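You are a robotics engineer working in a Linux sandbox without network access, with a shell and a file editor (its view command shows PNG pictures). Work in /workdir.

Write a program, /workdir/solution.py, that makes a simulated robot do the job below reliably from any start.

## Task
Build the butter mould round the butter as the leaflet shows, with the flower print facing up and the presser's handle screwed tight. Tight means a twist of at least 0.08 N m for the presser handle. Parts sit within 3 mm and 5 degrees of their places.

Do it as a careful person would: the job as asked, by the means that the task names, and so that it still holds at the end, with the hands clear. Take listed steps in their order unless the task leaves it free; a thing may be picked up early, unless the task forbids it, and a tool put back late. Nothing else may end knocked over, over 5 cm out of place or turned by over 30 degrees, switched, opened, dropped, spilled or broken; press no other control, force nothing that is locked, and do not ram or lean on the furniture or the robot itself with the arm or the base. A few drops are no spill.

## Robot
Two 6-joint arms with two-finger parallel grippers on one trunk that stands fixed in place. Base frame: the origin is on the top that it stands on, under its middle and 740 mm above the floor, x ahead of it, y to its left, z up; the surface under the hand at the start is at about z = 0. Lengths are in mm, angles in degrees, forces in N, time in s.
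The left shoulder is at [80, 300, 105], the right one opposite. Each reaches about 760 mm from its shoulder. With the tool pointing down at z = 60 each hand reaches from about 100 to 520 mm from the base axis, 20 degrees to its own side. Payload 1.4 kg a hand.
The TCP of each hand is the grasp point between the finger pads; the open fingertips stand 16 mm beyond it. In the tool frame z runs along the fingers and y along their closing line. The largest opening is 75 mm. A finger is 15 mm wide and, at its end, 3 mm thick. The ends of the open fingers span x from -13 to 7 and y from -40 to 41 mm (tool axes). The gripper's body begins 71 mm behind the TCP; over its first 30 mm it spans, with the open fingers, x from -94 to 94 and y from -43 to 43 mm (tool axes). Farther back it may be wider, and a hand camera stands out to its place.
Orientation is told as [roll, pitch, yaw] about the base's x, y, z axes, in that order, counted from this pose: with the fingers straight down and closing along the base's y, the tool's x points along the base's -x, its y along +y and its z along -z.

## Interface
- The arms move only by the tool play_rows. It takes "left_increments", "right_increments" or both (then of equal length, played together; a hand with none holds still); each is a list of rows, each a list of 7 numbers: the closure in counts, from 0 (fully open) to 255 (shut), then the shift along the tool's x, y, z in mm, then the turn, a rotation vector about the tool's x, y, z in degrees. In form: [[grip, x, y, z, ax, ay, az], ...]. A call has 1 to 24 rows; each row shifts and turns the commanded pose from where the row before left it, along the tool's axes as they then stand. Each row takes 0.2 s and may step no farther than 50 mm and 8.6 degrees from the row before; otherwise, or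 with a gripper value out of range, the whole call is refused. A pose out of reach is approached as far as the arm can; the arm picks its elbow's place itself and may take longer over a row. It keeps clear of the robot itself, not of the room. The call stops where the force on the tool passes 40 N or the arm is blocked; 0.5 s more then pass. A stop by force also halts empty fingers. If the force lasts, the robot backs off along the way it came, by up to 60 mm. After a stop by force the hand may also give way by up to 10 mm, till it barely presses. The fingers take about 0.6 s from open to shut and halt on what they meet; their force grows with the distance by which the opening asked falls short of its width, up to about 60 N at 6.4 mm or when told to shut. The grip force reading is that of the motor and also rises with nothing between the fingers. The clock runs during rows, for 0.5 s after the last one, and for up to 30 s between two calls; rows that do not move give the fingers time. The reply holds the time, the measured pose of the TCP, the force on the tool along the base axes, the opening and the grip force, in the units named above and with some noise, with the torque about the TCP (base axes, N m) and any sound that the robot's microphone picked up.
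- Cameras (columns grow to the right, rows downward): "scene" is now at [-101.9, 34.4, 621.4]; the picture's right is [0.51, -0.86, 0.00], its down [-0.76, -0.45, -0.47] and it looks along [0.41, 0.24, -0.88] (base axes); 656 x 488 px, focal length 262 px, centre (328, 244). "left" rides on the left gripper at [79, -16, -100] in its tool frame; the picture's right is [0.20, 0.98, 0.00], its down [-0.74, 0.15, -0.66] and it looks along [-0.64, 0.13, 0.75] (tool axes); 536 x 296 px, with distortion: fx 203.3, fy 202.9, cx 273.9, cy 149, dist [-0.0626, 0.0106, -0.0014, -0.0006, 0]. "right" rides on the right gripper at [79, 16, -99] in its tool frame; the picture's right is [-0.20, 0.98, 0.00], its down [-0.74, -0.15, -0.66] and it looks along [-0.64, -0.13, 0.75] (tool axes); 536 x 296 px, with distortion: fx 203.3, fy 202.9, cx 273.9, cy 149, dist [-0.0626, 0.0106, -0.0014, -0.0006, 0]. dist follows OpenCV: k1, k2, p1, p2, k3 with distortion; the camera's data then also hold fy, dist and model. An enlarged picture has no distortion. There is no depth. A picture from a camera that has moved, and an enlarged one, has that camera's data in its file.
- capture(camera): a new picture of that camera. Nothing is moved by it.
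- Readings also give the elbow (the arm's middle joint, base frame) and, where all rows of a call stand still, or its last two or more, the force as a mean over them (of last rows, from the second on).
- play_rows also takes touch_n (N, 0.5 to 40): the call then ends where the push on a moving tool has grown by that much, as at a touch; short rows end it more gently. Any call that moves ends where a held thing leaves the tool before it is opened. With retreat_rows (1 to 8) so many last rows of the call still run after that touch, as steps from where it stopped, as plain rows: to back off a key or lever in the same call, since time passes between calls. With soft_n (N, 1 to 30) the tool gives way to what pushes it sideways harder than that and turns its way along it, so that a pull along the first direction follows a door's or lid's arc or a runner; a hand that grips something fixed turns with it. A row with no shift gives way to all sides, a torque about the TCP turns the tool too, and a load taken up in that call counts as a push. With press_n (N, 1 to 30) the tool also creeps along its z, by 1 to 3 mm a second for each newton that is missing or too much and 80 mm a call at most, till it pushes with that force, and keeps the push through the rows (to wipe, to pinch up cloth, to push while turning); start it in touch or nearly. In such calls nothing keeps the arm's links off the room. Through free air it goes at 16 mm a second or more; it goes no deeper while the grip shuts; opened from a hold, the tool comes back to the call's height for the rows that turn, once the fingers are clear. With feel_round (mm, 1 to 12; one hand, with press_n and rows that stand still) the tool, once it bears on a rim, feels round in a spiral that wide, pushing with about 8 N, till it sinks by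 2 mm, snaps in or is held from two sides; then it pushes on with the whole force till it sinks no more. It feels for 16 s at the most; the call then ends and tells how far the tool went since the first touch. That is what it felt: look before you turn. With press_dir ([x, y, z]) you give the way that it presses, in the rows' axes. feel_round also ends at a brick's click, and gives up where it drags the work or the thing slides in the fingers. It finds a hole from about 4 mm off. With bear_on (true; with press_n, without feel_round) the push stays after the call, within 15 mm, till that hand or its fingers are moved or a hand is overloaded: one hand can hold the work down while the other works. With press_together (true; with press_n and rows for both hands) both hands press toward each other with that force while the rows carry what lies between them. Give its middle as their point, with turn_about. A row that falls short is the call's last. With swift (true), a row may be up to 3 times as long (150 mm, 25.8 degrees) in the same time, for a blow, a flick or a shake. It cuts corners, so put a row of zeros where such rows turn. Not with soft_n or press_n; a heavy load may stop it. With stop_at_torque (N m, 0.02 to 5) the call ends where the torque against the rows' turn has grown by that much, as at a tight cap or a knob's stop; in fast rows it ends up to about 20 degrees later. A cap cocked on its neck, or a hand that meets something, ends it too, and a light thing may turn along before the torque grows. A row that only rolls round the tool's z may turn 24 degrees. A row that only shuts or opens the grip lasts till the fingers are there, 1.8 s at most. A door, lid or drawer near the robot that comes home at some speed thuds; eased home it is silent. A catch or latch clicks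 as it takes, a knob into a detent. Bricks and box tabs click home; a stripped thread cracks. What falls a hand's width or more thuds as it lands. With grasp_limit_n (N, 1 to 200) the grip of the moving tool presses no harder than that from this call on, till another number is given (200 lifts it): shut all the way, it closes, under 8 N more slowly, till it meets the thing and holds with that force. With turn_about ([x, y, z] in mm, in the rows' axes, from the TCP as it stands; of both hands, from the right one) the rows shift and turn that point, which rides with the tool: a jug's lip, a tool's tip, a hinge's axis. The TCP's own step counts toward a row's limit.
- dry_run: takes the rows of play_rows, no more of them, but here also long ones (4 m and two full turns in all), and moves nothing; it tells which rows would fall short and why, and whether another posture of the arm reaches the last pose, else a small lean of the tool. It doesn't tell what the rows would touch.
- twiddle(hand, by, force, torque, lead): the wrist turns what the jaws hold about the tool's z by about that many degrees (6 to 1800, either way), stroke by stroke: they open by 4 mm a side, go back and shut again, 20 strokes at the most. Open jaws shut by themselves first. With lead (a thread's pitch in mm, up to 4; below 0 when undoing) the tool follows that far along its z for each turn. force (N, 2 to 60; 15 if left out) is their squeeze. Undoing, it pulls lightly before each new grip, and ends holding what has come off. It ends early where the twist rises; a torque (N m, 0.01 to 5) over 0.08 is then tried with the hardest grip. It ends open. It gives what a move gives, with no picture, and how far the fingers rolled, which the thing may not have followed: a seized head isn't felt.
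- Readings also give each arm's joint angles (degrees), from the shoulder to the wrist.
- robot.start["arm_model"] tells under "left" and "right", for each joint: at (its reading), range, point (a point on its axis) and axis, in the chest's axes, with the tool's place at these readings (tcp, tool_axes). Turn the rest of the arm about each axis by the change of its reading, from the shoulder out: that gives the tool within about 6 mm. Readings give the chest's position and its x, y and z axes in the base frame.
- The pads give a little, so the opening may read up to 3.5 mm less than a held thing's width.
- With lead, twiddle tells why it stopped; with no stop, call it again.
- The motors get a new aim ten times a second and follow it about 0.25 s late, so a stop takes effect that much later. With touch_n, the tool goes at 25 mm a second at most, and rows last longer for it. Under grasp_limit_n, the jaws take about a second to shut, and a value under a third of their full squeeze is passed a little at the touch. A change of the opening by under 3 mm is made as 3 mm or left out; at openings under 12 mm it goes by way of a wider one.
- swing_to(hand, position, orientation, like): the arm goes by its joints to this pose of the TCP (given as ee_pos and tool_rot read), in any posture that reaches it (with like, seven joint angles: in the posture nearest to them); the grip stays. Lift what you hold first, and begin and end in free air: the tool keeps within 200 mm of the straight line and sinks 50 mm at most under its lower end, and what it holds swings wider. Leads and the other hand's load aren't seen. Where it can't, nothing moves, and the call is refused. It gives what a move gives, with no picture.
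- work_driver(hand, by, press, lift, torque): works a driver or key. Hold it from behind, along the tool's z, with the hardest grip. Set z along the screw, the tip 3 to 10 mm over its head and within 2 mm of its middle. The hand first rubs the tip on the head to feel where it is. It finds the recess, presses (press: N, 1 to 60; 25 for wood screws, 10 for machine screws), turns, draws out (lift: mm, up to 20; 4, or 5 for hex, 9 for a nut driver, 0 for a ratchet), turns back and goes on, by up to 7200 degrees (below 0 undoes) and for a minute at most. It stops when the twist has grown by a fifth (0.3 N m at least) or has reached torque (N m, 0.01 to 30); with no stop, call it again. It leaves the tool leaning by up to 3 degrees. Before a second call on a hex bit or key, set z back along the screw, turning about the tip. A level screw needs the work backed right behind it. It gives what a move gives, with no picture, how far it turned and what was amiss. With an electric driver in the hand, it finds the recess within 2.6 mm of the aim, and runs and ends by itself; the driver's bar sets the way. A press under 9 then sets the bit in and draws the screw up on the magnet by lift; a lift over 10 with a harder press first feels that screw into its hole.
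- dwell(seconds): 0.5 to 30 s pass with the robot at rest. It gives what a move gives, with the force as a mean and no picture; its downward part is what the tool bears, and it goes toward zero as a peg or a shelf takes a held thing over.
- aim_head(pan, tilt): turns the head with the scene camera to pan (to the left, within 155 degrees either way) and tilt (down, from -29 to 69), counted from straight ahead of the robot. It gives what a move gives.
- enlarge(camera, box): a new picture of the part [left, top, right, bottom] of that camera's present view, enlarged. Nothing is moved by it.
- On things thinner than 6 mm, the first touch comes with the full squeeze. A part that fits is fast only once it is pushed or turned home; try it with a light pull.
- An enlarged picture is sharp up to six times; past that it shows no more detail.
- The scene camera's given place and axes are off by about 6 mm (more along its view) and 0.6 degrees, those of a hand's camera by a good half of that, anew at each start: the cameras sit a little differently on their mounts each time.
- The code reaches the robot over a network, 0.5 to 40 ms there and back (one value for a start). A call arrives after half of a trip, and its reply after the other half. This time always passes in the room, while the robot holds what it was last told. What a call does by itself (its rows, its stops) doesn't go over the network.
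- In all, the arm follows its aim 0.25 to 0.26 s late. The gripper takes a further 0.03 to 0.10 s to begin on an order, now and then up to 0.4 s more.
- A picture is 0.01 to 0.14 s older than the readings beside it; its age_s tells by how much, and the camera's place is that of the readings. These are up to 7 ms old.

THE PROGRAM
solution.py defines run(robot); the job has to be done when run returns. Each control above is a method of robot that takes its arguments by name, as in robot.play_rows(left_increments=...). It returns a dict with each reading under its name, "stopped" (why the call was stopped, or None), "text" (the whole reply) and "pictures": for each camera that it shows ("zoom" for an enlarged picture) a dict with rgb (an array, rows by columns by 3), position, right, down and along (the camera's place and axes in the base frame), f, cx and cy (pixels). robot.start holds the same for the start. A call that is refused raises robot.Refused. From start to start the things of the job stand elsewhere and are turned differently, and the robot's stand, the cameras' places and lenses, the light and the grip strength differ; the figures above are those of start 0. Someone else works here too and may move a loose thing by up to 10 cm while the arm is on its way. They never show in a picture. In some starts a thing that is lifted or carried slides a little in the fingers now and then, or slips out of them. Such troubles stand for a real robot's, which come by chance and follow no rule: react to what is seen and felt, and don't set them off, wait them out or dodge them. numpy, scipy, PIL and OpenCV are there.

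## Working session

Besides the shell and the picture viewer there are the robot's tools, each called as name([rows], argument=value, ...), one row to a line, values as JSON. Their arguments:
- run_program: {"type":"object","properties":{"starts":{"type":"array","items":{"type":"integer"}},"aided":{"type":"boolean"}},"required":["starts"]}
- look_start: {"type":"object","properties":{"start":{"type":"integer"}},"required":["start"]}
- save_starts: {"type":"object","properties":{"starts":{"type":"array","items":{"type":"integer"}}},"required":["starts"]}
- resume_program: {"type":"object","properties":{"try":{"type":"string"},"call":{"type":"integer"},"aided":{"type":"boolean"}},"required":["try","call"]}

Start 0 reads:
time_s: 0.0
left_ee_pos: [397.4, 295.9, 101.5]
left_tool_rot: [-0.4, 1.0, 0.2]
left_force: [0.5, -0.3, 0.4]
left_torque: [0.03, -0.04, 0.03]
left_opening: 75.1
left_finger_force: 0.1
left_joint angles: [0.4, 25.5, 0.0, 78.8, 76.8, 89.6, 0.6]
left_elbow: [193.9, 299.2, 342.9]
right_ee_pos: [396.3, -294.9, 118.6]
right_tool_rot: [0.5, 2.1, 0.0]
right_force: [-0.5, 0.1, -0.7]
right_torque: [-0.01, 0.02, 0.02]
right_opening: 75.1
right_finger_force: 0.0
right_joint angles: [0.5, 26.4, 0.0, 73.8, 81.9, 89.4, 0.5]
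right_elbow: [196.9, -299.1, 342.0]
chest position: [-0.0, 0.1, 104.9]
chest axes: [[1.0, 0.0, 0.0], [0.0, 1.0, 0.0], [0.0, 0.0, 1.0]]
head pan, tilt: [30.7, 61.7]
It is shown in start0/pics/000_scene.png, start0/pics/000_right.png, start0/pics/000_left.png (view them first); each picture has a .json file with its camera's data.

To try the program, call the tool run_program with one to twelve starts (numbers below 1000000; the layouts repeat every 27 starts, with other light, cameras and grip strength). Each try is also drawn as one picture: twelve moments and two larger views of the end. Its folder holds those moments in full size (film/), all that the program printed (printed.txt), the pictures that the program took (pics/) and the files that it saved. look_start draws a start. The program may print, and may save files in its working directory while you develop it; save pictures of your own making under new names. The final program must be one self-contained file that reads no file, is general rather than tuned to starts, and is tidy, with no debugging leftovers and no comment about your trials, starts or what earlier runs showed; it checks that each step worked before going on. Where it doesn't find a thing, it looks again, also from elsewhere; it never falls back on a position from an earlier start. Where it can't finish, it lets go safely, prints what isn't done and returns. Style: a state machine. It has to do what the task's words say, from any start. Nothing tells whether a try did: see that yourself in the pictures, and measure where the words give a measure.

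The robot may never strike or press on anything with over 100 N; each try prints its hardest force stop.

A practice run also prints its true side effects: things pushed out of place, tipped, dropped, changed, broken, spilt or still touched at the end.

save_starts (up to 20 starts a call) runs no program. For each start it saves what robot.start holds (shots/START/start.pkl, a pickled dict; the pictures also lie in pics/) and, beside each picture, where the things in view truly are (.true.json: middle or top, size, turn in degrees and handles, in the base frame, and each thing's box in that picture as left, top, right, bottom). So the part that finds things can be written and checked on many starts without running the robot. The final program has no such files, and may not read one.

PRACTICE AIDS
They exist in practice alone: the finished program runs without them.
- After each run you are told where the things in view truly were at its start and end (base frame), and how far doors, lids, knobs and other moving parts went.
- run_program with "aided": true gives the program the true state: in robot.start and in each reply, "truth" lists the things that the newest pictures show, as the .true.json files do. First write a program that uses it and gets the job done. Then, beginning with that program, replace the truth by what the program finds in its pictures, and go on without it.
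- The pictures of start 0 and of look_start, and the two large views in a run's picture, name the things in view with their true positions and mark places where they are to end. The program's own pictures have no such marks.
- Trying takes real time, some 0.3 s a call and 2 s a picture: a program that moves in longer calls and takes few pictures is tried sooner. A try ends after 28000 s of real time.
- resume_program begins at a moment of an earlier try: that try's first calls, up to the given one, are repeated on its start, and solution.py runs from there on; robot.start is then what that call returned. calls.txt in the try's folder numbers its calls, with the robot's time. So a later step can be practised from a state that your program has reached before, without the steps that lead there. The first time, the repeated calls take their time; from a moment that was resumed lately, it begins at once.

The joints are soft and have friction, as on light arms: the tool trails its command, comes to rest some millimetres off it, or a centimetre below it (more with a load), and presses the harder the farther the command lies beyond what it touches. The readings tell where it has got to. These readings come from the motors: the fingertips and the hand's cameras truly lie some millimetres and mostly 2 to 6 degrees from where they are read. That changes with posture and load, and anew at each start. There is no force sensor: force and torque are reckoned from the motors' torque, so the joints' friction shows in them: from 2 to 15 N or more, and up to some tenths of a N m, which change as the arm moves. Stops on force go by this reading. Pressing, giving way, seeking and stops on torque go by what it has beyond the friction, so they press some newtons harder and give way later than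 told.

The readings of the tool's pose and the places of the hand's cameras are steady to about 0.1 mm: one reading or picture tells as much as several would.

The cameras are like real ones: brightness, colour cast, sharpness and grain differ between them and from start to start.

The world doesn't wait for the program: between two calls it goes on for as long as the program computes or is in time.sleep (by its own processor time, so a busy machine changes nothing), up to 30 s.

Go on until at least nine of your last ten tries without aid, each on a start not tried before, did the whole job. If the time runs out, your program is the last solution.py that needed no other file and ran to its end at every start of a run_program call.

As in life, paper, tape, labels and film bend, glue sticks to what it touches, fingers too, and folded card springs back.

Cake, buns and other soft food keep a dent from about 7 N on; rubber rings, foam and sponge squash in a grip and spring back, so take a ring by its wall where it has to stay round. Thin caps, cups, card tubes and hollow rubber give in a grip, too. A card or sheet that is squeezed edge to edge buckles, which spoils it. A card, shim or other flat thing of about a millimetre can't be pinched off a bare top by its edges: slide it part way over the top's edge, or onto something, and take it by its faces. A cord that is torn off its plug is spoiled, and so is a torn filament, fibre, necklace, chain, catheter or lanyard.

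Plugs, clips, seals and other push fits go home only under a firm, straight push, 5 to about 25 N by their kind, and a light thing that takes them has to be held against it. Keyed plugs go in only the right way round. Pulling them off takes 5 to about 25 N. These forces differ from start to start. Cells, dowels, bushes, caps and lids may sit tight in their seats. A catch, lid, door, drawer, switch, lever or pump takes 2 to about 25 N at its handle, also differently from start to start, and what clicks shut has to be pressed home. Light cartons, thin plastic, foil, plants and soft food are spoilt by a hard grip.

```bash
cd /workdir; ls -laR . | head -50; cat start0/pics/*.json; nproc; python3 -c "import cv2, scipy, numpy; print(cv2.__version__, scipy.__version__, numpy.__version__)"
```

```text
.:
total 16
drwxr-xr-x  4 agent agent 4096 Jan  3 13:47 .
drwxr-xr-x 22 root  root  4096 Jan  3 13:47 ..
drwxr-xr-x  2 agent agent 4096 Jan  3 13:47 pics
drwxr-xr-x  3 agent agent 4096 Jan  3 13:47 start0

./pics:
total 8
drwxr-xr-x 2 agent agent 4096 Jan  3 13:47 .
drwxr-xr-x 4 agent agent 4096 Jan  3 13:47 ..

./start0:
total 12
drwxr-xr-x 3 agent agent 4096 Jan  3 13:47 .
drwxr-xr-x 4 agent agent 4096 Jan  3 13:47 ..
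drwxr-xr-x 2 agent agent 4096 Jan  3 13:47 pics

./start0/pics:
total 976
drwxr-xr-x 2 agent agent   4096 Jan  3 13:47 .
drwxr-xr-x 3 agent agent   4096 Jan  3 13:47 ..
-rw-r--r-- 1 agent agent    274 Jan  1  1970 000_left.json
-rw-r--r-- 1 agent agent 227626 Jan  1  1970 000_left.png
-rw-r--r-- 1 agent agent    277 Jan  1  1970 000_right.json
-rw-r--r-- 1 agent agent 203926 Jan  1  1970 000_right.png
-rw-r--r-- 1 agent agent    194 Jan  1  1970 000_scene.json
-rw-r--r-- 1 agent agent 544712 Jan  1  1970 000_scene.png
{"position": [320.0, 278.9, 201.6], "right": [-0.206, 0.9785, -0.0036], "down": [0.7496, 0.1601, 0.6423], "along": [0.629, 0.1296, -0.7665], "f": 203.3, "cx": 273.9, "cy": 149.0, "fy": 202.9, "dist": [-0.0626, 0.0106, -0.0014, -0.0006, 0], "model": "radial", "age_s": 0.111}{"position": [321.5, -279.4, 219.9], "right": [0.2032, 0.9791, 0.0014], "down": [0.7619, -0.1591, 0.6278], "along": [0.6149, -0.1265, -0.7784], "f": 203.3, "cx": 273.9, "cy": 149.0, "fy": 202.9, "dist": [-0.0626, 0.0106, -0.0014, -0.0006, 0], "model": "radial", "age_s": 0.107}{"position": [-101.9, 34.4, 621.4], "right": [0.5104, -0.8599, 0.0], "down": [-0.7571, -0.4494, -0.4742], "along": [0.4078, 0.2421, -0.8804], "f": 262.2, "cx": 328.0, "cy": 244.0, "age_s": 0.14}2
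4.12.0 1.16.1 2.3.5
```

View /workdir/start0/pics/000_scene.png

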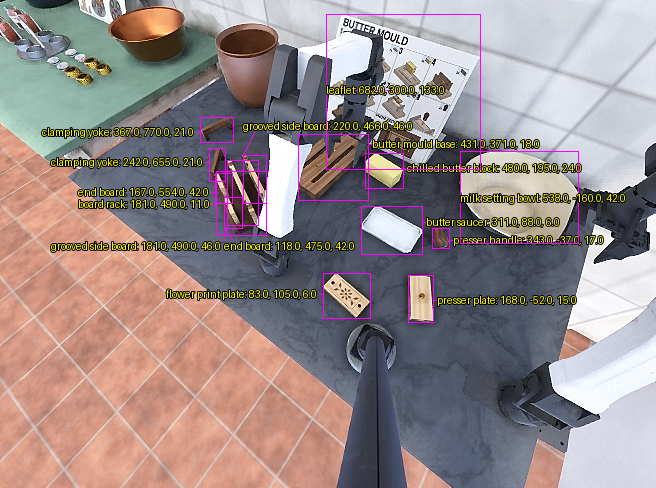

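View /workdir/start0/pics/000_right.png

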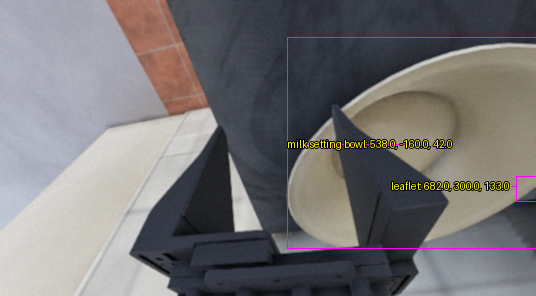

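View /workdir/start0/pics/000_left.png

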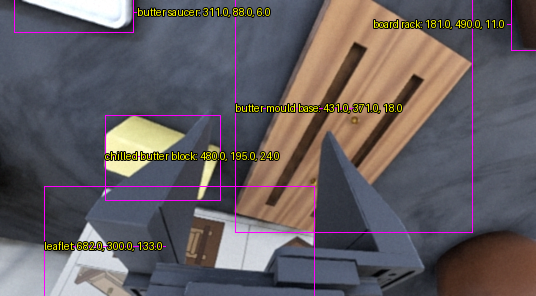

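save_starts(starts=[0,1,2,3,4,5,6,7,8,9,10,11,12,13,14,15,16,17,18,19])

```text
shots/0: start.pkl, pics/000_scene.true.json, pics/000_right.true.json, pics/000_left.true.json
shots/1: start.pkl, pics/000_scene.true.json, pics/000_right.true.json, pics/000_left.true.json
shots/2: start.pkl, pics/000_scene.true.json, pics/000_right.true.json, pics/000_left.true.json
shots/3: start.pkl, pics/000_scene.true.json, pics/000_right.true.json, pics/000_left.true.json
shots/4: start.pkl, pics/000_scene.true.json, pics/000_right.true.json, pics/000_left.true.json
shots/5: start.pkl, pics/000_scene.true.json, pics/000_right.true.json, pics/000_left.true.json
shots/6: start.pkl, pics/000_scene.true.json, pics/000_right.true.json, pics/000_left.true.json
shots/7: start.pkl, pics/000_scene.true.json, pics/000_right.true.json, pics/000_left.true.json
shots/8: start.pkl, pics/000_scene.true.json, pics/000_right.true.json, pics/000_left.true.json
shots/9: start.pkl, pics/000_scene.true.json, pics/000_right.true.json, pics/000_left.true.json
shots/10: start.pkl, pics/000_scene.true.json, pics/000_right.true.json, pics/000_left.true.json
shots/11: start.pkl, pics/000_scene.true.json, pics/000_right.true.json, pics/000_left.true.json
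shots/12: start.pkl, pics/000_scene.true.json, pics/000_right.true.json, pics/000_left.true.json
shots/13: start.pkl, pics/000_scene.true.json, pics/000_right.true.json, pics/000_left.true.json
shots/14: start.pkl, pics/000_scene.true.json, pics/000_right.true.json, pics/000_left.true.json
shots/15: start.pkl, pics/000_scene.true.json, pics/000_right.true.json, pics/000_left.true.json
shots/16: start.pkl, pics/000_scene.true.json, pics/000_right.true.json, pics/000_left.true.json
shots/17: start.pkl, pics/000_scene.true.json, pics/000_right.true.json, pics/000_left.true.json
shots/18: start.pkl, pics/000_scene.true.json, pics/000_right.true.json, pics/000_left.true.json
shots/19: start.pkl, pics/000_scene.true.json, pics/000_right.true.json, pics/000_left.true.json
```

save_starts(starts=[20,21,22,23,24,25,26])

```text
shots/20: start.pkl, pics/000_scene.true.json, pics/000_right.true.json, pics/000_left.true.json
shots/21: start.pkl, pics/000_scene.true.json, pics/000_right.true.json, pics/000_left.true.json
shots/22: start.pkl, pics/000_scene.true.json, pics/000_right.true.json, pics/000_left.true.json
shots/23: start.pkl, pics/000_scene.true.json, pics/000_right.true.json, pics/000_left.true.json
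shots/24: start.pkl, pics/000_scene.true.json, pics/000_right.true.json, pics/000_left.true.json
shots/25: start.pkl, pics/000_scene.true.json, pics/000_right.true.json, pics/000_left.true.json
shots/26: start.pkl, pics/000_scene.true.json, pics/000_right.true.json, pics/000_left.true.json
```

```bash
cd /workdir; cat shots/0/pics/000_scene.true.json; echo; python3 -c "
import pickle
s=pickle.load(open('shots/0/start.pkl','rb'))
for k,v in s.items():
    if k=='pictures':
        for c,p in v.items(): print(c,{a:(b if a!='rgb' else b.shape) for a,b in p.items()})
    else: print(k,repr(v))
"; ls shots/0/pics
```

```text
{"time_s": 0.0, "things": [{"name": "butter mould base", "centre": [431.0, 371.0, 18.0], "size": [260.0, 140.0, 35.0], "yaw": -9.0, "tilt": 0, "foot_top_z": [0.0, 35.0], "box": [298, 134, 368, 200]}, {"name": "flower print plate", "centre": [83.0, 105.0, 6.0], "size": [108.0, 50.0, 12.0], "yaw": -102.0, "tilt": 0, "foot_top_z": [0.0, 12.0], "box": [323, 273, 370, 318]}, {"name": "chilled butter block", "centre": [480.0, 195.0, 24.0], "size": [104.0, 47.0, 48.0], "yaw": -103.0, "tilt": 0, "foot_top_z": [0.0, 48.0], "box": [365, 153, 403, 188]}, {"name": "grooved side board", "centre": [220.0, 466.0, 46.0], "size": [200.0, 12.0, 76.0], "yaw": -122.0, "tilt": 0, "foot_top_z": [8.0, 84.0], "box": [243, 155, 266, 203]}, {"name": "end board", "centre": [118.0, 475.0, 42.0], "size": [11.0, 58.0, 68.0], "yaw": -32.0, "tilt": 0, "foot_top_z": [8.0, 76.0], "box": [224, 197, 242, 228]}, {"name": "clamping yoke", "centre": [367.0, 770.0, 21.0], "size": [14.0, 102.0, 42.0], "yaw": 70.0, "tilt": 0, "foot_top_z": [0.0, 42.0], "box": [200, 117, 233, 142]}, {"name": "grooved side board", "centre": [181.0, 490.0, 46.0], "size": [200.0, 12.0, 76.0], "yaw": -122.0, "tilt":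 0, "foot_top_z": [8.0, 84.0], "box": [227, 160, 258, 225]}, {"name": "end board", "centre": [167.0, 554.0, 42.0], "size": [11.0, 58.0, 68.0], "yaw": -32.0, "tilt": 0, "foot_top_z": [8.0, 76.0], "box": [215, 173, 232, 203]}, {"name": "clamping yoke", "centre": [242.0, 655.0, 21.0], "size": [14.0, 102.0, 42.0], "yaw": -59.0, "tilt": 0, "foot_top_z": [0.0, 42.0], "box": [209, 148, 225, 181]}, {"name": "presser plate", "centre": [168.0, -52.0, 15.0], "size": [108.0, 50.0, 29.0], "yaw": 24.0, "tilt": 0, "foot_top_z": [0.0, 29.0], "box": [408, 275, 433, 322]}, {"name": "presser handle", "centre": [343.0, -37.0, 17.0], "size": [36.0, 35.0, 51.0], "yaw": -58.0, "tilt": 82, "foot_top_z": [-4.0, 38.0], "box": [432, 228, 449, 248]}, {"name": "milk setting bowl", "centre": [538.0, -160.0, 42.0], "size": [304.0, 296.0, 85.0], "yaw": -94.0, "tilt": 0, "foot_top_z": [0.0, 85.0], "box": [460, 151, 578, 243]}, {"name": "butter saucer", "centre": [311.0, 88.0, 6.0], "size": [150.0, 90.0, 12.0], "yaw": -94.0, "tilt": 0, "foot_top_z": [0.0, 12.0], "box": [361, 206, 422, 254]}, {"name": "leaflet", "centre": [682.0, 300.0, 133.0], "size": [420.0, 193.0, 265.0], "yaw": -94.0, "tilt": 0, "foot_top_z": [0.0, 265.0], "box": [326, 14, 480, 169]}, {"name": "board rack", "centre": [181.0, 490.0, 11.0], "size": [180.0, 132.0, 22.0], "yaw": -122.0, "tilt": 0, "foot_top_z": [0.0, 22.0], "box": [216, 171, 266, 235]}]}
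stopped None
text 'time_s: 0.0\nleft_ee_pos: [397.4, 295.9, 101.5]\nleft_tool_rot: [-0.4, 1.0, 0.2]\nleft_force: [0.5, -0.3, 0.4]\nleft_torque: [0.03, -0.04, 0.03]\nleft_opening: 75.1\nleft_finger_force: 0.1\nleft_joint angles: [0.4, 25.5, 0.0, 78.8, 76.8, 89.6, 0.6]\nleft_elbow: [193.9, 299.2, 342.9]\nright_ee_pos: [396.3, -294.9, 118.6]\nright_tool_rot: [0.5, 2.1, 0.0]\nright_force: [-0.5, 0.1, -0.7]\nright_torque: [-0.01, 0.02, 0.02]\nright_opening: 75.1\nright_finger_force: 0.0\nright_joint angles: [0.5, 26.4, 0.0, 73.8, 81.9, 89.4, 0.5]\nright_elbow: [196.9, -299.1, 342.0]\nchest position: [-0.0, 0.1, 104.9]\nchest axes: [[1.0, 0.0, 0.0], [0.0, 1.0, 0.0], [0.0, 0.0, 1.0]]\nhead pan, tilt: [30.7, 61.7]'
time_s 0.0
left_ee_pos [397.4, 295.9, 101.5]
left_tool_rot [-0.4, 1.0, 0.2]
left_force [0.5, -0.3, 0.4]
left_torque [0.03, -0.04, 0.03]
left_opening 75.1
left_finger_force 0.1
left_joint angles [0.4, 25.5, 0.0, 78.8, 76.8, 89.6, 0.6]
left_elbow [193.9, 299.2, 342.9]
right_ee_pos [396.3, -294.9, 118.6]
right_tool_rot [0.5, 2.1, 0.0]
right_force [-0.5, 0.1, -0.7]
right_torque [-0.01, 0.02, 0.02]
right_opening 75.1
right_finger_force 0.0
right_joint angles [0.5, 26.4, 0.0, 73.8, 81.9, 89.4, 0.5]
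right_elbow [196.9, -299.1, 342.0]
chest position [-0.0, 0.1, 104.9]
chest axes [[1.0, 0.0, 0.0], [0.0, 1.0, 0.0], [0.0, 0.0, 1.0]]
head pan, tilt [30.7, 61.7]
scene {'position': array([-101.9,   34.4,  621.4]), 'right': array([ 0.5104, -0.8599,  0.    ]), 'down': array([-0.7571, -0.4494, -0.4742]), 'along': array([ 0.4078,  0.2421, -0.8804]), 'f': 262.2, 'cx': 328.0, 'cy': 244.0, 'age_s': 0.14, 'rgb': (488, 656, 3)}
right {'position': array([ 321.5, -279.4,  219.9]), 'right': array([0.2032, 0.9791, 0.0014]), 'down': array([ 0.7619, -0.1591,  0.6278]), 'along': array([ 0.6149, -0.1265, -0.7784]), 'f': 203.3, 'cx': 273.9, 'cy': 149.0, 'fy': 202.9, 'dist': array([-0.0626,  0.0106, -0.0014, -0.0006,  0.    ]), 'model': 'radial', 'age_s': 0.107, 'rgb': (296, 536, 3)}
left {'position': array([320. , 278.9, 201.6]), 'right': array([-0.206 ,  0.9785, -0.0036]), 'down': array([0.7496, 0.1601, 0.6423]), 'along': array([ 0.629 ,  0.1296, -0.7665]), 'f': 203.3, 'cx': 273.9, 'cy': 149.0, 'fy': 202.9, 'dist': array([-0.0626,  0.0106, -0.0014, -0.0006,  0.    ]), 'model': 'radial', 'age_s': 0.111, 'rgb': (296, 536, 3)}
arm_model {'left': {'at': [0.43, 25.51, 0.0, 78.75, 76.77, 89.58, 0.63], 'range': [[-148.0, 173.0], [-88.0, 118.0], [0.0, 0.0], [2.0, 175.0], [-88.0, 88.0], [2.0, 178.0], [-118.0, 118.0]], 'point': [[60.0, 300.0, -40.9], [80.0, 299.8, 0.0], [80.0, 299.8, 0.0], [193.7, 299.0, 238.3], [445.9, 297.1, 236.1], [484.1, 296.8, 161.4], [443.9, 296.9, 126.8]], 'axis': [[0.0, 0.0, -1.0], [0.0074, 1.0, 0.0], [0.0, 0.0, 0.0], [0.0074, 1.0, 0.0], [0.0074, 1.0, 0.0], [0.9998, -0.0074, -0.018], [0.0181, 0.0071, 0.9998]], 'slides': [False, False, False, False, False, False, False], 'tcp': [397.6, 295.8, -3.4], 'tool_axes': [[-0.9998, -0.0036, 0.0181], [-0.0038, 1.0, -0.0071], [-0.0181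, -0.0071, -0.9998]]}, 'right': {'at': [0.51, 26.38, 0.0, 73.81, 81.9, 89.45, 0.47], 'range': [[-148.0, 173.0], [-88.0, 118.0], [0.0, 0.0], [2.0, 175.0], [-88.0, 88.0], [2.0, 178.0], [-118.0, 118.0]], 'point': [[60.0, -300.0, -40.9], [80.0, -299.8, 0.0], [80.0, -299.8, 0.0], [197.3, -298.8, 236.5], [449.1, -296.5, 252.2], [485.8, -296.2, 176.8], [445.1, -296.2, 143.0]], 'axis': [[0.0, 0.0, 1.0], [-0.0089, 1.0, 0.0], [0.0, 0.0, 0.0], [-0.0089, 1.0, 0.0], [-0.0089, 1.0, 0.0], [-0.9993, -0.0089, 0.0366], [-0.0367, 0.0094, -0.9993]], 'slides': [False, False, False, False, False, False, False], 'tcp': [396.3, -295.0, 13.7], 'tool_axes': [[-0.9993, -0.0006, 0.0367], [-0.0003, 1.0, 0.0094], [-0.0367, 0.0094, -0.9993]]}}
000_left.json
000_left.png
000_left.true.json
000_right.json
000_right.png
000_right.true.json
000_scene.json
000_scene.png
000_scene.true.json
```

```bash
cd /workdir; mkdir -p tmp; python3 -c "
from PIL import Image
for g in range(3):
    W=Image.new('RGB',(656*3,488*3))
    for i in range(9):
        W.paste(Image.open(f'shots/{g*9+i}/pics/000_scene.png'),(656*(i%3),488*(i//3)))
    W.save(f'tmp/m{g}.png')
"
```

```text
(no output)
```

View /workdir/tmp/m0.png

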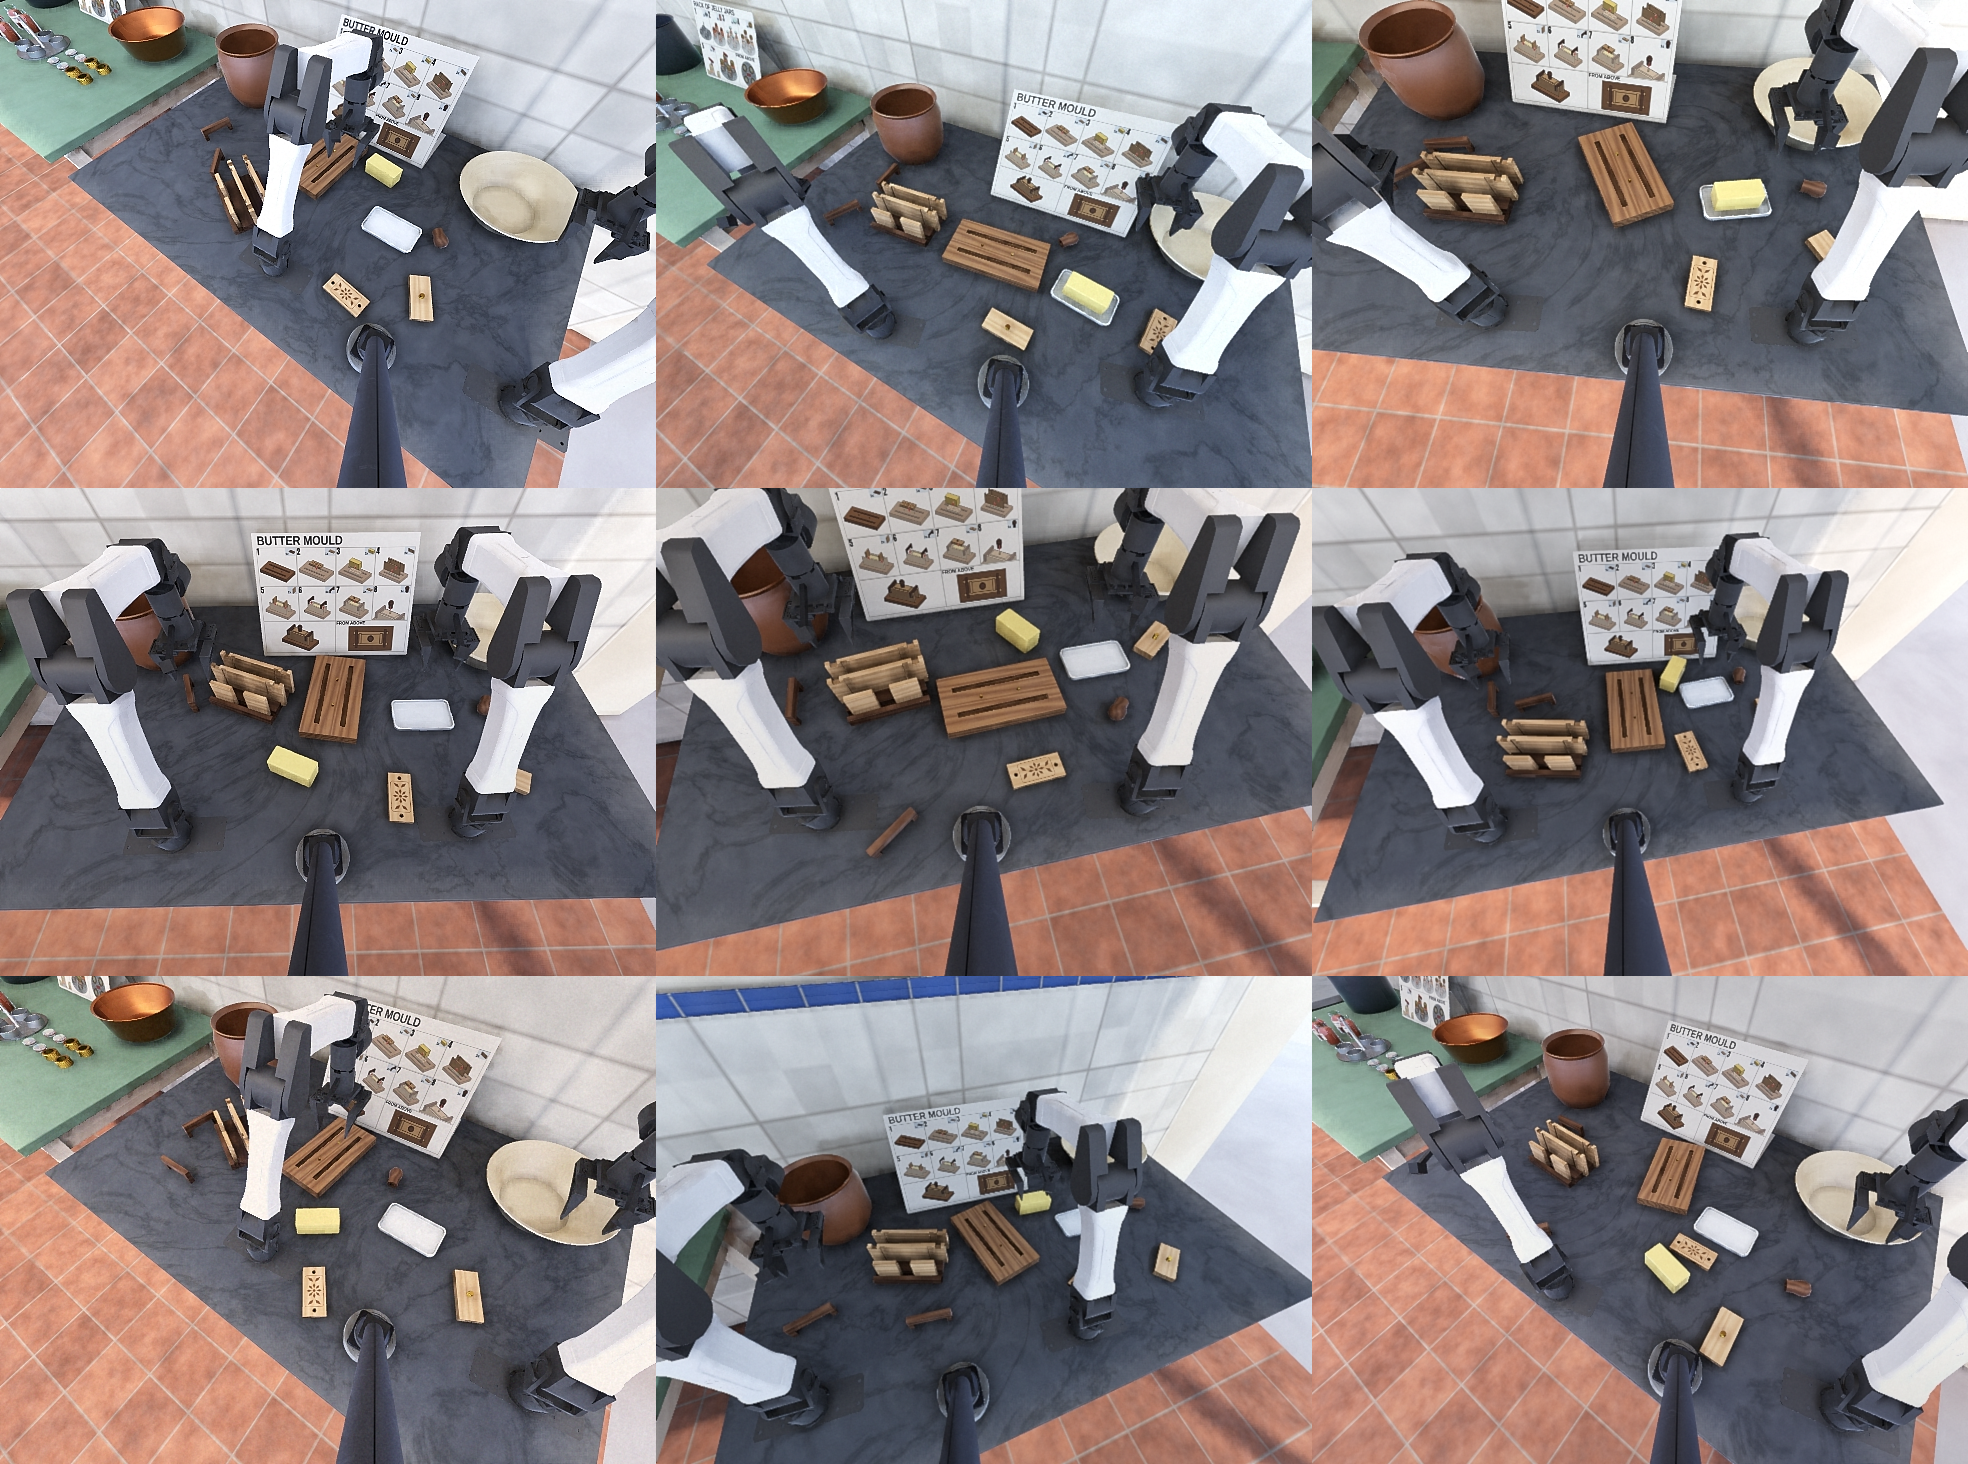

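```bash
cd /workdir; python3 -c "
import json,pickle
for i in range(27):
    t=json.load(open(f'shots/{i}/pics/000_scene.true.json'))['things']
    s=pickle.load(open(f'shots/{i}/start.pkl','rb'))
    print(i,s['head pan, tilt'],s['pictures']['scene']['position'],s['left_ee_pos'],s['right_ee_pos'])
    print('    ',' | '.join('%s %d,%d,%d y%d%s'%(''.join(w[:3] for w in x['name'].split()),*x['centre'],x['yaw'],(' t%d'%x['tilt'] if x['tilt'] else '')) for x in t))
"
```

```text
0 [30.7, 61.7] [-101.9   34.4  621.4] [397.4, 295.9, 101.5] [396.3, -294.9, 118.6]
     butmoubas 431,371,18 y-9 | flopripla 83,105,6 y-102 | chibutblo 480,195,24 y-103 | grosidboa 220,466,46 y-122 | endboa 118,475,42 y-32 | clayok 367,770,21 y70 | grosidboa 181,490,46 y-122 | endboa 167,554,42 y-32 | clayok 242,655,21 y-59 | prepla 168,-52,15 y24 | prehan 343,-37,17 y-58 t82 | milsetbow 538,-160,42 y-94 | butsau 311,88,6 y-94 | lea 682,300,133 y-94 | boarac 181,490,11 y-122
1 [12.5, 55.3] [-86.7  16.3 629.4] [223.0, 616.0, 109.6] [396.7, -295.0, 118.7]
     butmoubas 309,75,18 y-98 | flopripla 182,-327,6 y-25 | chibutblo 238,-162,28 y-111 | grosidboa 416,346,46 y-99 | endboa 318,314,42 y-9 | clayok 345,550,21 y-129 | grosidboa 371,353,46 y-99 | endboa 333,406,42 y-9 | clayok 517,483,21 y-102 | prepla 115,10,15 y73 | prehan 396,-113,17 y37 t82 | milsetbow 444,-456,42 y-105 | butsau 238,-162,6 y-111 | lea 586,-85,133 y-101 | boarac 371,353,11 y-99
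2 [3.1, 63.8] [-95.3   3.5 619.1] [196.5, 525.4, 113.6] [395.7, -295.2, 119.6]
     butmoubas 401,66,18 y-155 | flopripla 137,-109,6 y170 | chibutblo 338,-191,28 y-82 | grosidboa 368,398,46 y-93 | endboa 274,355,42 y-3 | clayok 453,494,21 y-172 | grosidboa 322,400,46 y-93 | endboa 278,449,42 y-3 | clayok 364,561,21 y37 | prepla 208,-382,15 y-151 | prehan 374,-370,17 y-23 t82 | butsau 338,-191,6 y-82 | boarac 322,400,11 y-93 | milsetbow 592,-390,42 y-92 | crecro 642,559,97 y-92
3 [-2.5, 58.0] [-88.1  -3.2 626. ] [396.2, 295.1, 112.3] [396.8, -295.0, 118.3]
     butmoubas 398,-45,18 y-11 | flopripla 119,-172,6 y173 | chibutblo 194,60,24 y63 | grosidboa 461,156,46 y-114 | endboa 358,150,42 y-24 | clayok 418,333,21 y-71 | grosidboa 419,175,46 y-114 | endboa 396,236,42 y-24 | prepla 160,-415,15 y62 | prehan 348,-429,17 y-117 t82 | butsau 333,-264,6 y-91 | boarac 419,175,11 y-114 | crecro 606,449,97 y-91 | milsetbow 573,-500,42 y-91 | lea 655,-58,133 y-92
4 [-2.4, 62.8] [-94.   -2.8 620.2] [394.3, 294.9, 113.6] [396.9, -295.2, 118.1]
     butmoubas 300,-52,18 y-79 | flopripla 125,-114,6 y102 | chibutblo 483,-107,24 y-139 | grosidboa 380,219,46 y-74 | endboa 304,149,42 y16 | clayok 14,159,21 y45 | grosidboa 336,206,46 y-74 | endboa 279,239,42 y16 | clayok 306,400,21 y-82 | prepla 450,-443,15 y136 | prehan 253,-307,17 y-124 t82 | butsau 398,-287,6 y-81 | boarac 336,206,11 y-74 | crecro 539,464,97 y-81 | milsetbow 675,-476,42 y-81 | lea 682,81,133 y-82
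5 [-8.9, 59.8] [-91.1 -10.8 623.7] [397.9, 295.1, 112.6] [396.3, -294.9, 118.7]
     butmoubas 335,-59,18 y-2 | flopripla 182,-191,6 y-172 | chibutblo 438,-198,24 y-33 | grosidboa 275,170,46 y-99 | endboa 177,138,42 y-9 | clayok 416,333,21 y-83 | grosidboa 229,177,46 y-99 | endboa 191,231,42 y-9 | clayok 386,213,21 y-170 | prepla 263,-444,15 y-2 | prehan 409,-402,17 y73 t82 | butsau 367,-286,6 y-85 | boarac 229,177,11 y-99 | crecro 604,412,97 y-89 | lea 616,-154,133 y-92 | milsetbow 611,-538,42 y-89
6 [28.4, 60.5] [-99.4  32.8 622.8] [397.4, 294.5, 107.9] [396.5, -295.1, 119.1]
     butmoubas 391,300,18 y-12 | flopripla 31,143,6 y-149 | chibutblo 180,218,24 y-60 | grosidboa 363,528,46 y-125 | endboa 261,542,42 y-35 | clayok 140,638,21 y-6 | grosidboa 325,554,46 y-125 | endboa 315,619,42 y-35 | clayok 308,703,21 y-108 | prepla 181,-155,15 y21 | prehan 403,104,17 y97 t82 | milsetbow 501,-244,42 y-96 | lea 646,222,133 y-93 | boarac 325,554,11 y-125 | butsau 280,9,6 y-96
7 [-14.5, 49.6] [-81.5 -20.4 637.3] [304.5, 295.3, 134.7] [397.6, -295.2, 126.1]
     butmoubas 356,-161,18 y18 | chibutblo 456,-327,24 y-91 | grosidboa 389,65,46 y-104 | endboa 288,42,42 y-14 | clayok 234,316,21 y-160 | grosidboa 344,76,46 y-104 | endboa 312,133,42 y-14 | clayok 165,47,21 y177 | prepla 157,-606,15 y134 | prehan 370,-656,17 y-20 t82 | butsau 356,-454,6 y-85 | crecro 551,285,97 y-85 | boarac 344,76,11 y-104 | lea 634,-133,133 y-89 | milsetbow 620,-663,42 y-85
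8 [23.2, 55.8] [-91.5  29.4 628.7] [189.2, 629.7, 111.6] [395.9, -295.1, 118.7]
     butmoubas 492,172,18 y-175 | flopripla 267,42,6 y-102 | chibutblo 192,86,24 y63 | grosidboa 461,492,46 y-105 | endboa 360,470,42 y-15 | clayok 148,438,21 y-141 | grosidboa 417,504,46 y-105 | endboa 385,561,42 y-15 | clayok 558,560,21 y168 | prepla 100,-71,15 y-11 | prehan 265,-203,17 y8 t82 | milsetbow 550,-294,42 y-102 | boarac 417,504,11 y-105 | butsau 359,-18,6 y-102
9 [-21.8, 59.2] [-94.5 -26.2 624.5] [304.6, 295.6, 134.7] [398.2, -295.7, 118.7]
     butmoubas 420,-217,18 y-89 | flopripla 280,-700,6 y57 | chibutblo 233,-198,24 y-69 | grosidboa 200,59,46 y-52 | endboa 156,-35,42 y38 | clayok 418,142,21 y-174 | grosidboa 163,31,46 y-52 | endboa 98,40,42 y38 | clayok 316,124,21 y-6 | prepla 177,-556,15 y-69 | prehan 390,-689,17 y26 t82 | butsau 346,-479,6 y-87 | lea 649,-256,133 y-98 | crecro 567,253,97 y-87 | boarac 163,31,11 y-52
10 [-23.9, 58.0] [-94.2 -29.2 626. ] [305.1, 295.5, 124.0] [397.3, -294.5, 118.1]
     butmoubas 301,-212,18 y178 | flopripla 79,-611,6 y-68 | chibutblo 243,-376,24 y-156 | grosidboa 370,47,46 y-68 | endboa 302,-31,42 y22 | clayok 292,244,21 y-88 | grosidboa 327,30,46 y-68 | endboa 267,56,42 y22 | clayok 164,-77,21 y-134 | prepla 237,-694,15 y-92 | prehan 206,-542,17 y12 t82 | lea 610,-365,133 y-91 | butsau 335,-520,6 y-89 | boarac 327,30,11 y-68 | crecro 584,203,97 y-89
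11 [-19.7, 61.2] [-95.9 -23.  622.1] [395.7, 295.7, 112.2] [396.5, -295.1, 118.7]
     butmoubas 297,-202,18 y17 | flopripla 91,-433,6 y-4 | chibutblo 359,-631,24 y-25 | grosidboa 389,41,46 y-126 | endboa 287,57,42 y-36 | clayok 146,116,21 y27 | grosidboa 352,68,46 y-126 | endboa 342,133,42 y-36 | clayok 408,260,21 y163 | prepla 230,-718,15 y106 | prehan 446,-436,17 y177 t82 | lea 583,-301,133 y-89 | butsau 347,-460,6 y-90 | crecro 604,260,97 y-90 | boarac 352,68,11 y-126 | milsetbow 591,-690,42 y-90
12 [21.8, 62.6] [-98.4  24.7 620.4] [189.9, 629.5, 109.9] [396.8, -295.4, 118.7]
     butmoubas 394,231,18 y-7 | flopripla 180,46,6 y39 | chibutblo 411,69,24 y-1 | grosidboa 359,425,46 y-111 | endboa 256,414,42 y-21 | clayok 105,547,21 y-92 | grosidboa 316,442,46 y-111 | endboa 289,502,42 y-21 | clayok 140,446,21 y-5 | prepla 155,-186,15 y118 | prehan 274,-268,17 y-138 t82 | milsetbow 582,-293,42 y-92 | boarac 316,442,11 y-111 | butsau 345,-55,6 y-92 | crecro 624,656,97 y-92
13 [-26.7, 47.8] [-85.9 -37.2 639.8] [305.5, 295.7, 118.3] [396.9, -295.0, 118.7]
     butmoubas 441,-189,18 y176 | flopripla 163,-484,6 y-93 | chibutblo 339,-558,24 y-69 | grosidboa 288,6,46 y-88 | endboa 198,-45,42 y2 | clayok 385,126,21 y-122 | grosidboa 242,4,46 y-88 | endboa 194,49,42 y2 | clayok 436,-4,21 y-127 | prepla 462,-694,15 y-171 | prehan 289,-388,17 y-32 t82 | crecro 517,284,97 y-76 | butsau 443,-477,6 y-76 | boarac 242,4,11 y-88 | lea 706,-142,133 y-75
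14 [-13.6, 55.8] [-87.5 -17.5 628.8] [396.5, 295.2, 112.8] [397.8, -295.9, 118.6]
     butmoubas 437,-196,18 y-98 | flopripla 155,-169,6 y27 | chibutblo 129,-476,24 y40 | grosidboa 343,79,46 y-86 | endboa 254,26,42 y4 | clayok 166,204,21 y170 | grosidboa 297,76,46 y-86 | endboa 248,119,42 y4 | clayok 261,307,21 y-121 | prepla 200,-672,15 y-131 | prehan 312,-591,17 y-149 t82 | butsau 342,-439,6 y-90 | crecro 598,280,97 y-90 | boarac 297,76,11 y-86 | lea 656,-126,133 y-92 | milsetbow 587,-670,42 y-90
15 [-8.9, 56.9] [-87.7 -11.4 627.3] [397.8, 295.2, 113.6] [394.9, -294.6, 120.5]
     butmoubas 263,-75,18 y-23 | flopripla 464,-65,6 y-87 | chibutblo 264,-321,24 y86 | grosidboa 337,241,46 y-92 | endboa 243,197,42 y-2 | clayok 99,97,21 y-167 | grosidboa 291,243,46 y-92 | endboa 246,291,42 y-2 | clayok 163,221,21 y27 | prepla 338,-465,15 y-76 | prehan 461,-455,17 y-45 t82 | butsau 413,-287,6 y-79 | boarac 291,243,11 y-92 | crecro 528,468,97 y-79 | lea 615,101,133 y-87 | milsetbow 697,-467,42 y-79
16 [13.3, 51.9] [-83.3  18.  634. ] [210.3, 621.0, 110.1] [396.1, -294.6, 118.4]
     butmoubas 295,129,18 y154 | flopripla 199,-36,6 y-69 | chibutblo 405,-117,28 y66 | grosidboa 468,354,46 y-104 | endboa 368,330,42 y-14 | clayok 173,460,21 y141 | grosidboa 424,365,46 y-104 | endboa 390,421,42 y-14 | clayok 418,595,21 y-99 | prepla 225,-253,15 y173 | prehan 341,-241,17 y-11 t82 | milsetbow 507,-406,42 y-103 | butsau 412,-108,6 y-129 | boarac 424,365,11 y-104 | lea 657,-20,133 y-102
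17 [10.7, 61.0] [-92.9  12.8 622.3] [188.9, 629.9, 110.4] [396.2, -295.6, 118.8]
     butmoubas 442,178,18 y64 | flopripla 205,63,6 y-67 | chibutblo 265,182,24 y-112 | grosidboa 553,455,46 y-101 | endboa 454,427,42 y-11 | clayok 321,567,21 y27 | grosidboa 508,464,46 y-101 | endboa 472,519,42 y-11 | clayok 221,404,21 y173 | prepla 130,-106,15 y139 | prehan 357,-189,17 y-71 t82 | milsetbow 531,-328,42 y-104 | butsau 348,-46,6 y-104 | boarac 508,464,11 y-101
18 [-22.6, 53.7] [-89.  -29.5 631.6] [304.5, 295.9, 126.0] [397.3, -295.3, 118.5]
     butmoubas 259,-223,18 y-85 | flopripla 112,-468,6 y134 | chibutblo 433,-261,24 y134 | grosidboa 259,90,46 y-76 | endboa 180,23,42 y14 | clayok 411,-161,21 y-61 | grosidboa 214,79,46 y-76 | endboa 158,114,42 y14 | clayok 252,272,21 y50 | prepla 156,-606,15 y25 | prehan 406,-690,17 y-177 t82 | butsau 392,-450,6 y-82 | crecro 548,298,97 y-82 | boarac 214,79,11 y-76 | lea 651,-146,133 y-89 | milsetbow 666,-645,42 y-82
19 [8.5, 63.5] [-95.6   9.6 619.4] [395.9, 295.1, 110.4] [397.4, -294.8, 118.3]
     butmoubas 293,56,18 y-96 | flopripla 102,-94,6 y-144 | chibutblo 462,7,24 y65 | grosidboa 424,310,46 y-84 | endboa 338,253,42 y6 | clayok 154,166,21 y171 | grosidboa 379,305,46 y-84 | endboa 328,347,42 y6 | clayok 204,408,21 y-164 | prepla 212,-306,15 y71 | prehan 223,-195,17 y-14 t82 | boarac 379,305,11 y-84 | butsau 333,-189,6 y-96 | milsetbow 553,-444,42 y-96 | crecro 661,500,97 y-96 | lea 646,-33,133 y-101
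20 [-12.1, 56.6] [-88.  -15.4 627.7] [396.8, 294.7, 128.1] [396.1, -295.4, 131.8]
     butmoubas 423,-207,18 y115 | flopripla 204,-281,6 y-64 | chibutblo 97,-459,24 y80 | grosidboa 240,48,46 y-96 | endboa 144,11,42 y-6 | clayok 372,357,21 y108 | grosidboa 194,53,46 y-96 | endboa 153,104,42 y-6 | clayok 415,89,21 y91 | prepla 205,-572,15 y161 | prehan 360,-616,17 y158 t82 | butsau 332,-444,6 y-94 | crecro 633,258,97 y-94 | lea 661,-288,133 y-93 | boarac 194,53,11 y-96 | milsetbow 562,-689,42 y-94
21 [-0.8, 58.8] [-88.9  -1.  625. ] [395.4, 294.9, 112.3] [396.9, -294.6, 118.5]
     butmoubas 327,22,18 y-61 | flopripla 186,-211,6 y-170 | chibutblo 212,-408,24 y112 | grosidboa 320,283,46 y-84 | endboa 234,227,42 y6 | clayok 452,329,21 y-148 | grosidboa 275,278,46 y-84 | endboa 224,320,42 y6 | clayok 379,476,21 y-24 | prepla 386,-448,15 y84 | prehan 250,-271,17 y102 t82 | butsau 371,-219,6 y-84 | boarac 275,278,11 y-84 | crecro 548,524,97 y-84 | lea 660,179,133 y-89 | milsetbow 639,-422,42 y-84
22 [5.3, 51.9] [-81.5   7.2 634. ] [396.4, 295.7, 112.8] [397.3, -294.9, 118.6]
     butmoubas 400,23,18 y-24 | flopripla 169,-34,6 y66 | chibutblo 302,-450,24 y-4 | grosidboa 417,279,46 y-103 | endboa 317,254,42 y-13 | clayok 188,468,21 y-31 | grosidboa 372,290,46 y-103 | endboa 338,346,42 y-13 | clayok 332,486,21 y177 | prepla 189,-320,15 y-72 | prehan 287,-364,17 y173 t82 | boarac 372,290,11 y-103 | butsau 347,-240,6 y-90 | milsetbow 593,-469,42 y-90 | crecro 599,481,97 y-90 | lea 686,-25,133 y-91
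23 [23.6, 58.4] [-94.4  28.7 625.5] [188.5, 628.9, 110.9] [396.9, -295.2, 118.9]
     butmoubas 398,187,18 y-19 | flopripla 149,-6,6 y99 | chibutblo 257,-64,24 y-101 | grosidboa 453,466,46 y-110 | endboa 350,454,42 y-20 | clayok 524,490,21 y171 | grosidboa 409,482,46 y-110 | endboa 383,543,42 y-20 | clayok 444,745,21 y-63 | prepla 53,-125,15 y51 | prehan 269,-235,17 y-39 t82 | milsetbow 534,-302,42 y-102 | boarac 409,482,11 y-110 | butsau 342,-27,6 y-102
24 [-8.0, 55.0] [-85.3 -10.6 629.9] [387.8, 220.5, 122.0] [229.2, -504.4, 118.2]
     butmoubas 300,-186,18 y18 | flopripla 487,-554,6 y-133 | chibutblo 494,-190,24 y-86 | grosidboa 343,160,46 y-52 | endboa 300,66,42 y38 | clayok 254,-71,21 y117 | grosidboa 307,131,46 y-52 | endboa 242,140,42 y38 | clayok 258,335,21 y-156 | prepla 195,-441,15 y123 | prehan 336,-418,17 y73 t82 | boarac 307,131,11 y-52 | crecro 522,414,97 y-78 | butsau 428,-344,6 y-78 | lea 646,2,133 y-64
25 [-23.6, 61.2] [-97.7 -27.3 622.1] [398.3, 295.0, 113.6] [396.3, -295.4, 118.6]
     butmoubas 285,-239,18 y162 | flopripla 186,-416,6 y94 | chibutblo 36,-492,24 y128 | grosidboa 343,19,46 y-104 | endboa 242,-4,42 y-14 | clayok 452,-30,21 y-19 | grosidboa 298,30,46 y-104 | endboa 265,87,42 y-14 | clayok 124,-69,21 y-169 | prepla 200,-675,15 y-28 | prehan 402,-505,17 y-177 t82 | lea 609,-269,133 y-99 | butsau 306,-461,6 y-97 | crecro 642,225,97 y-97 | boarac 298,30,11 y-104 | milsetbow 522,-718,42 y-97
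26 [37.8, 61.1] [-106.1   41.9  622.1] [395.6, 294.9, 111.6] [396.5, -295.2, 118.5]
     butmoubas 343,276,18 y114 | flopripla 114,-180,6 y-77 | chibutblo 333,14,28 y-86 | grosidboa 267,531,46 y-84 | endboa 180,475,42 y6 | clayok 76,612,21 y113 | grosidboa 221,526,46 y-84 | endboa 170,568,42 y6 | clayok 83,766,21 y-123 | prepla 149,178,15 y-98 | prehan 183,-24,17 y85 t82 | lea 590,409,133 y-79 | milsetbow 586,-168,42 y-83 | butsau 333,14,6 y-86 | boarac 221,526,11 y-84
```

```bash
cd /workdir; cat > solution.py <<'E'
import numpy as np
from PIL import Image
def run(robot):
    def z(name, box):
        r = robot.enlarge(camera="scene", box=box)
        p = r["pictures"]["zoom"]
        print(name, p["rgb"].shape, {k:v for k,v in p.items() if k!='rgb'})
        Image.fromarray(p["rgb"]).save(name+".png")
    z("leaf",[245,35,425,175])
    z("leafa",[250,50,340,115])
    z("leafb",[335,50,425,115])
    z("leafc",[255,90,345,170])
    z("leafd",[330,90,420,170])
    z("rack",[195,150,305,240])
    z("base",[280,160,390,260])
    z("plate",[360,275,440,345])
    print(robot.start.get("truth"))
E
```

```text
(no output)
```

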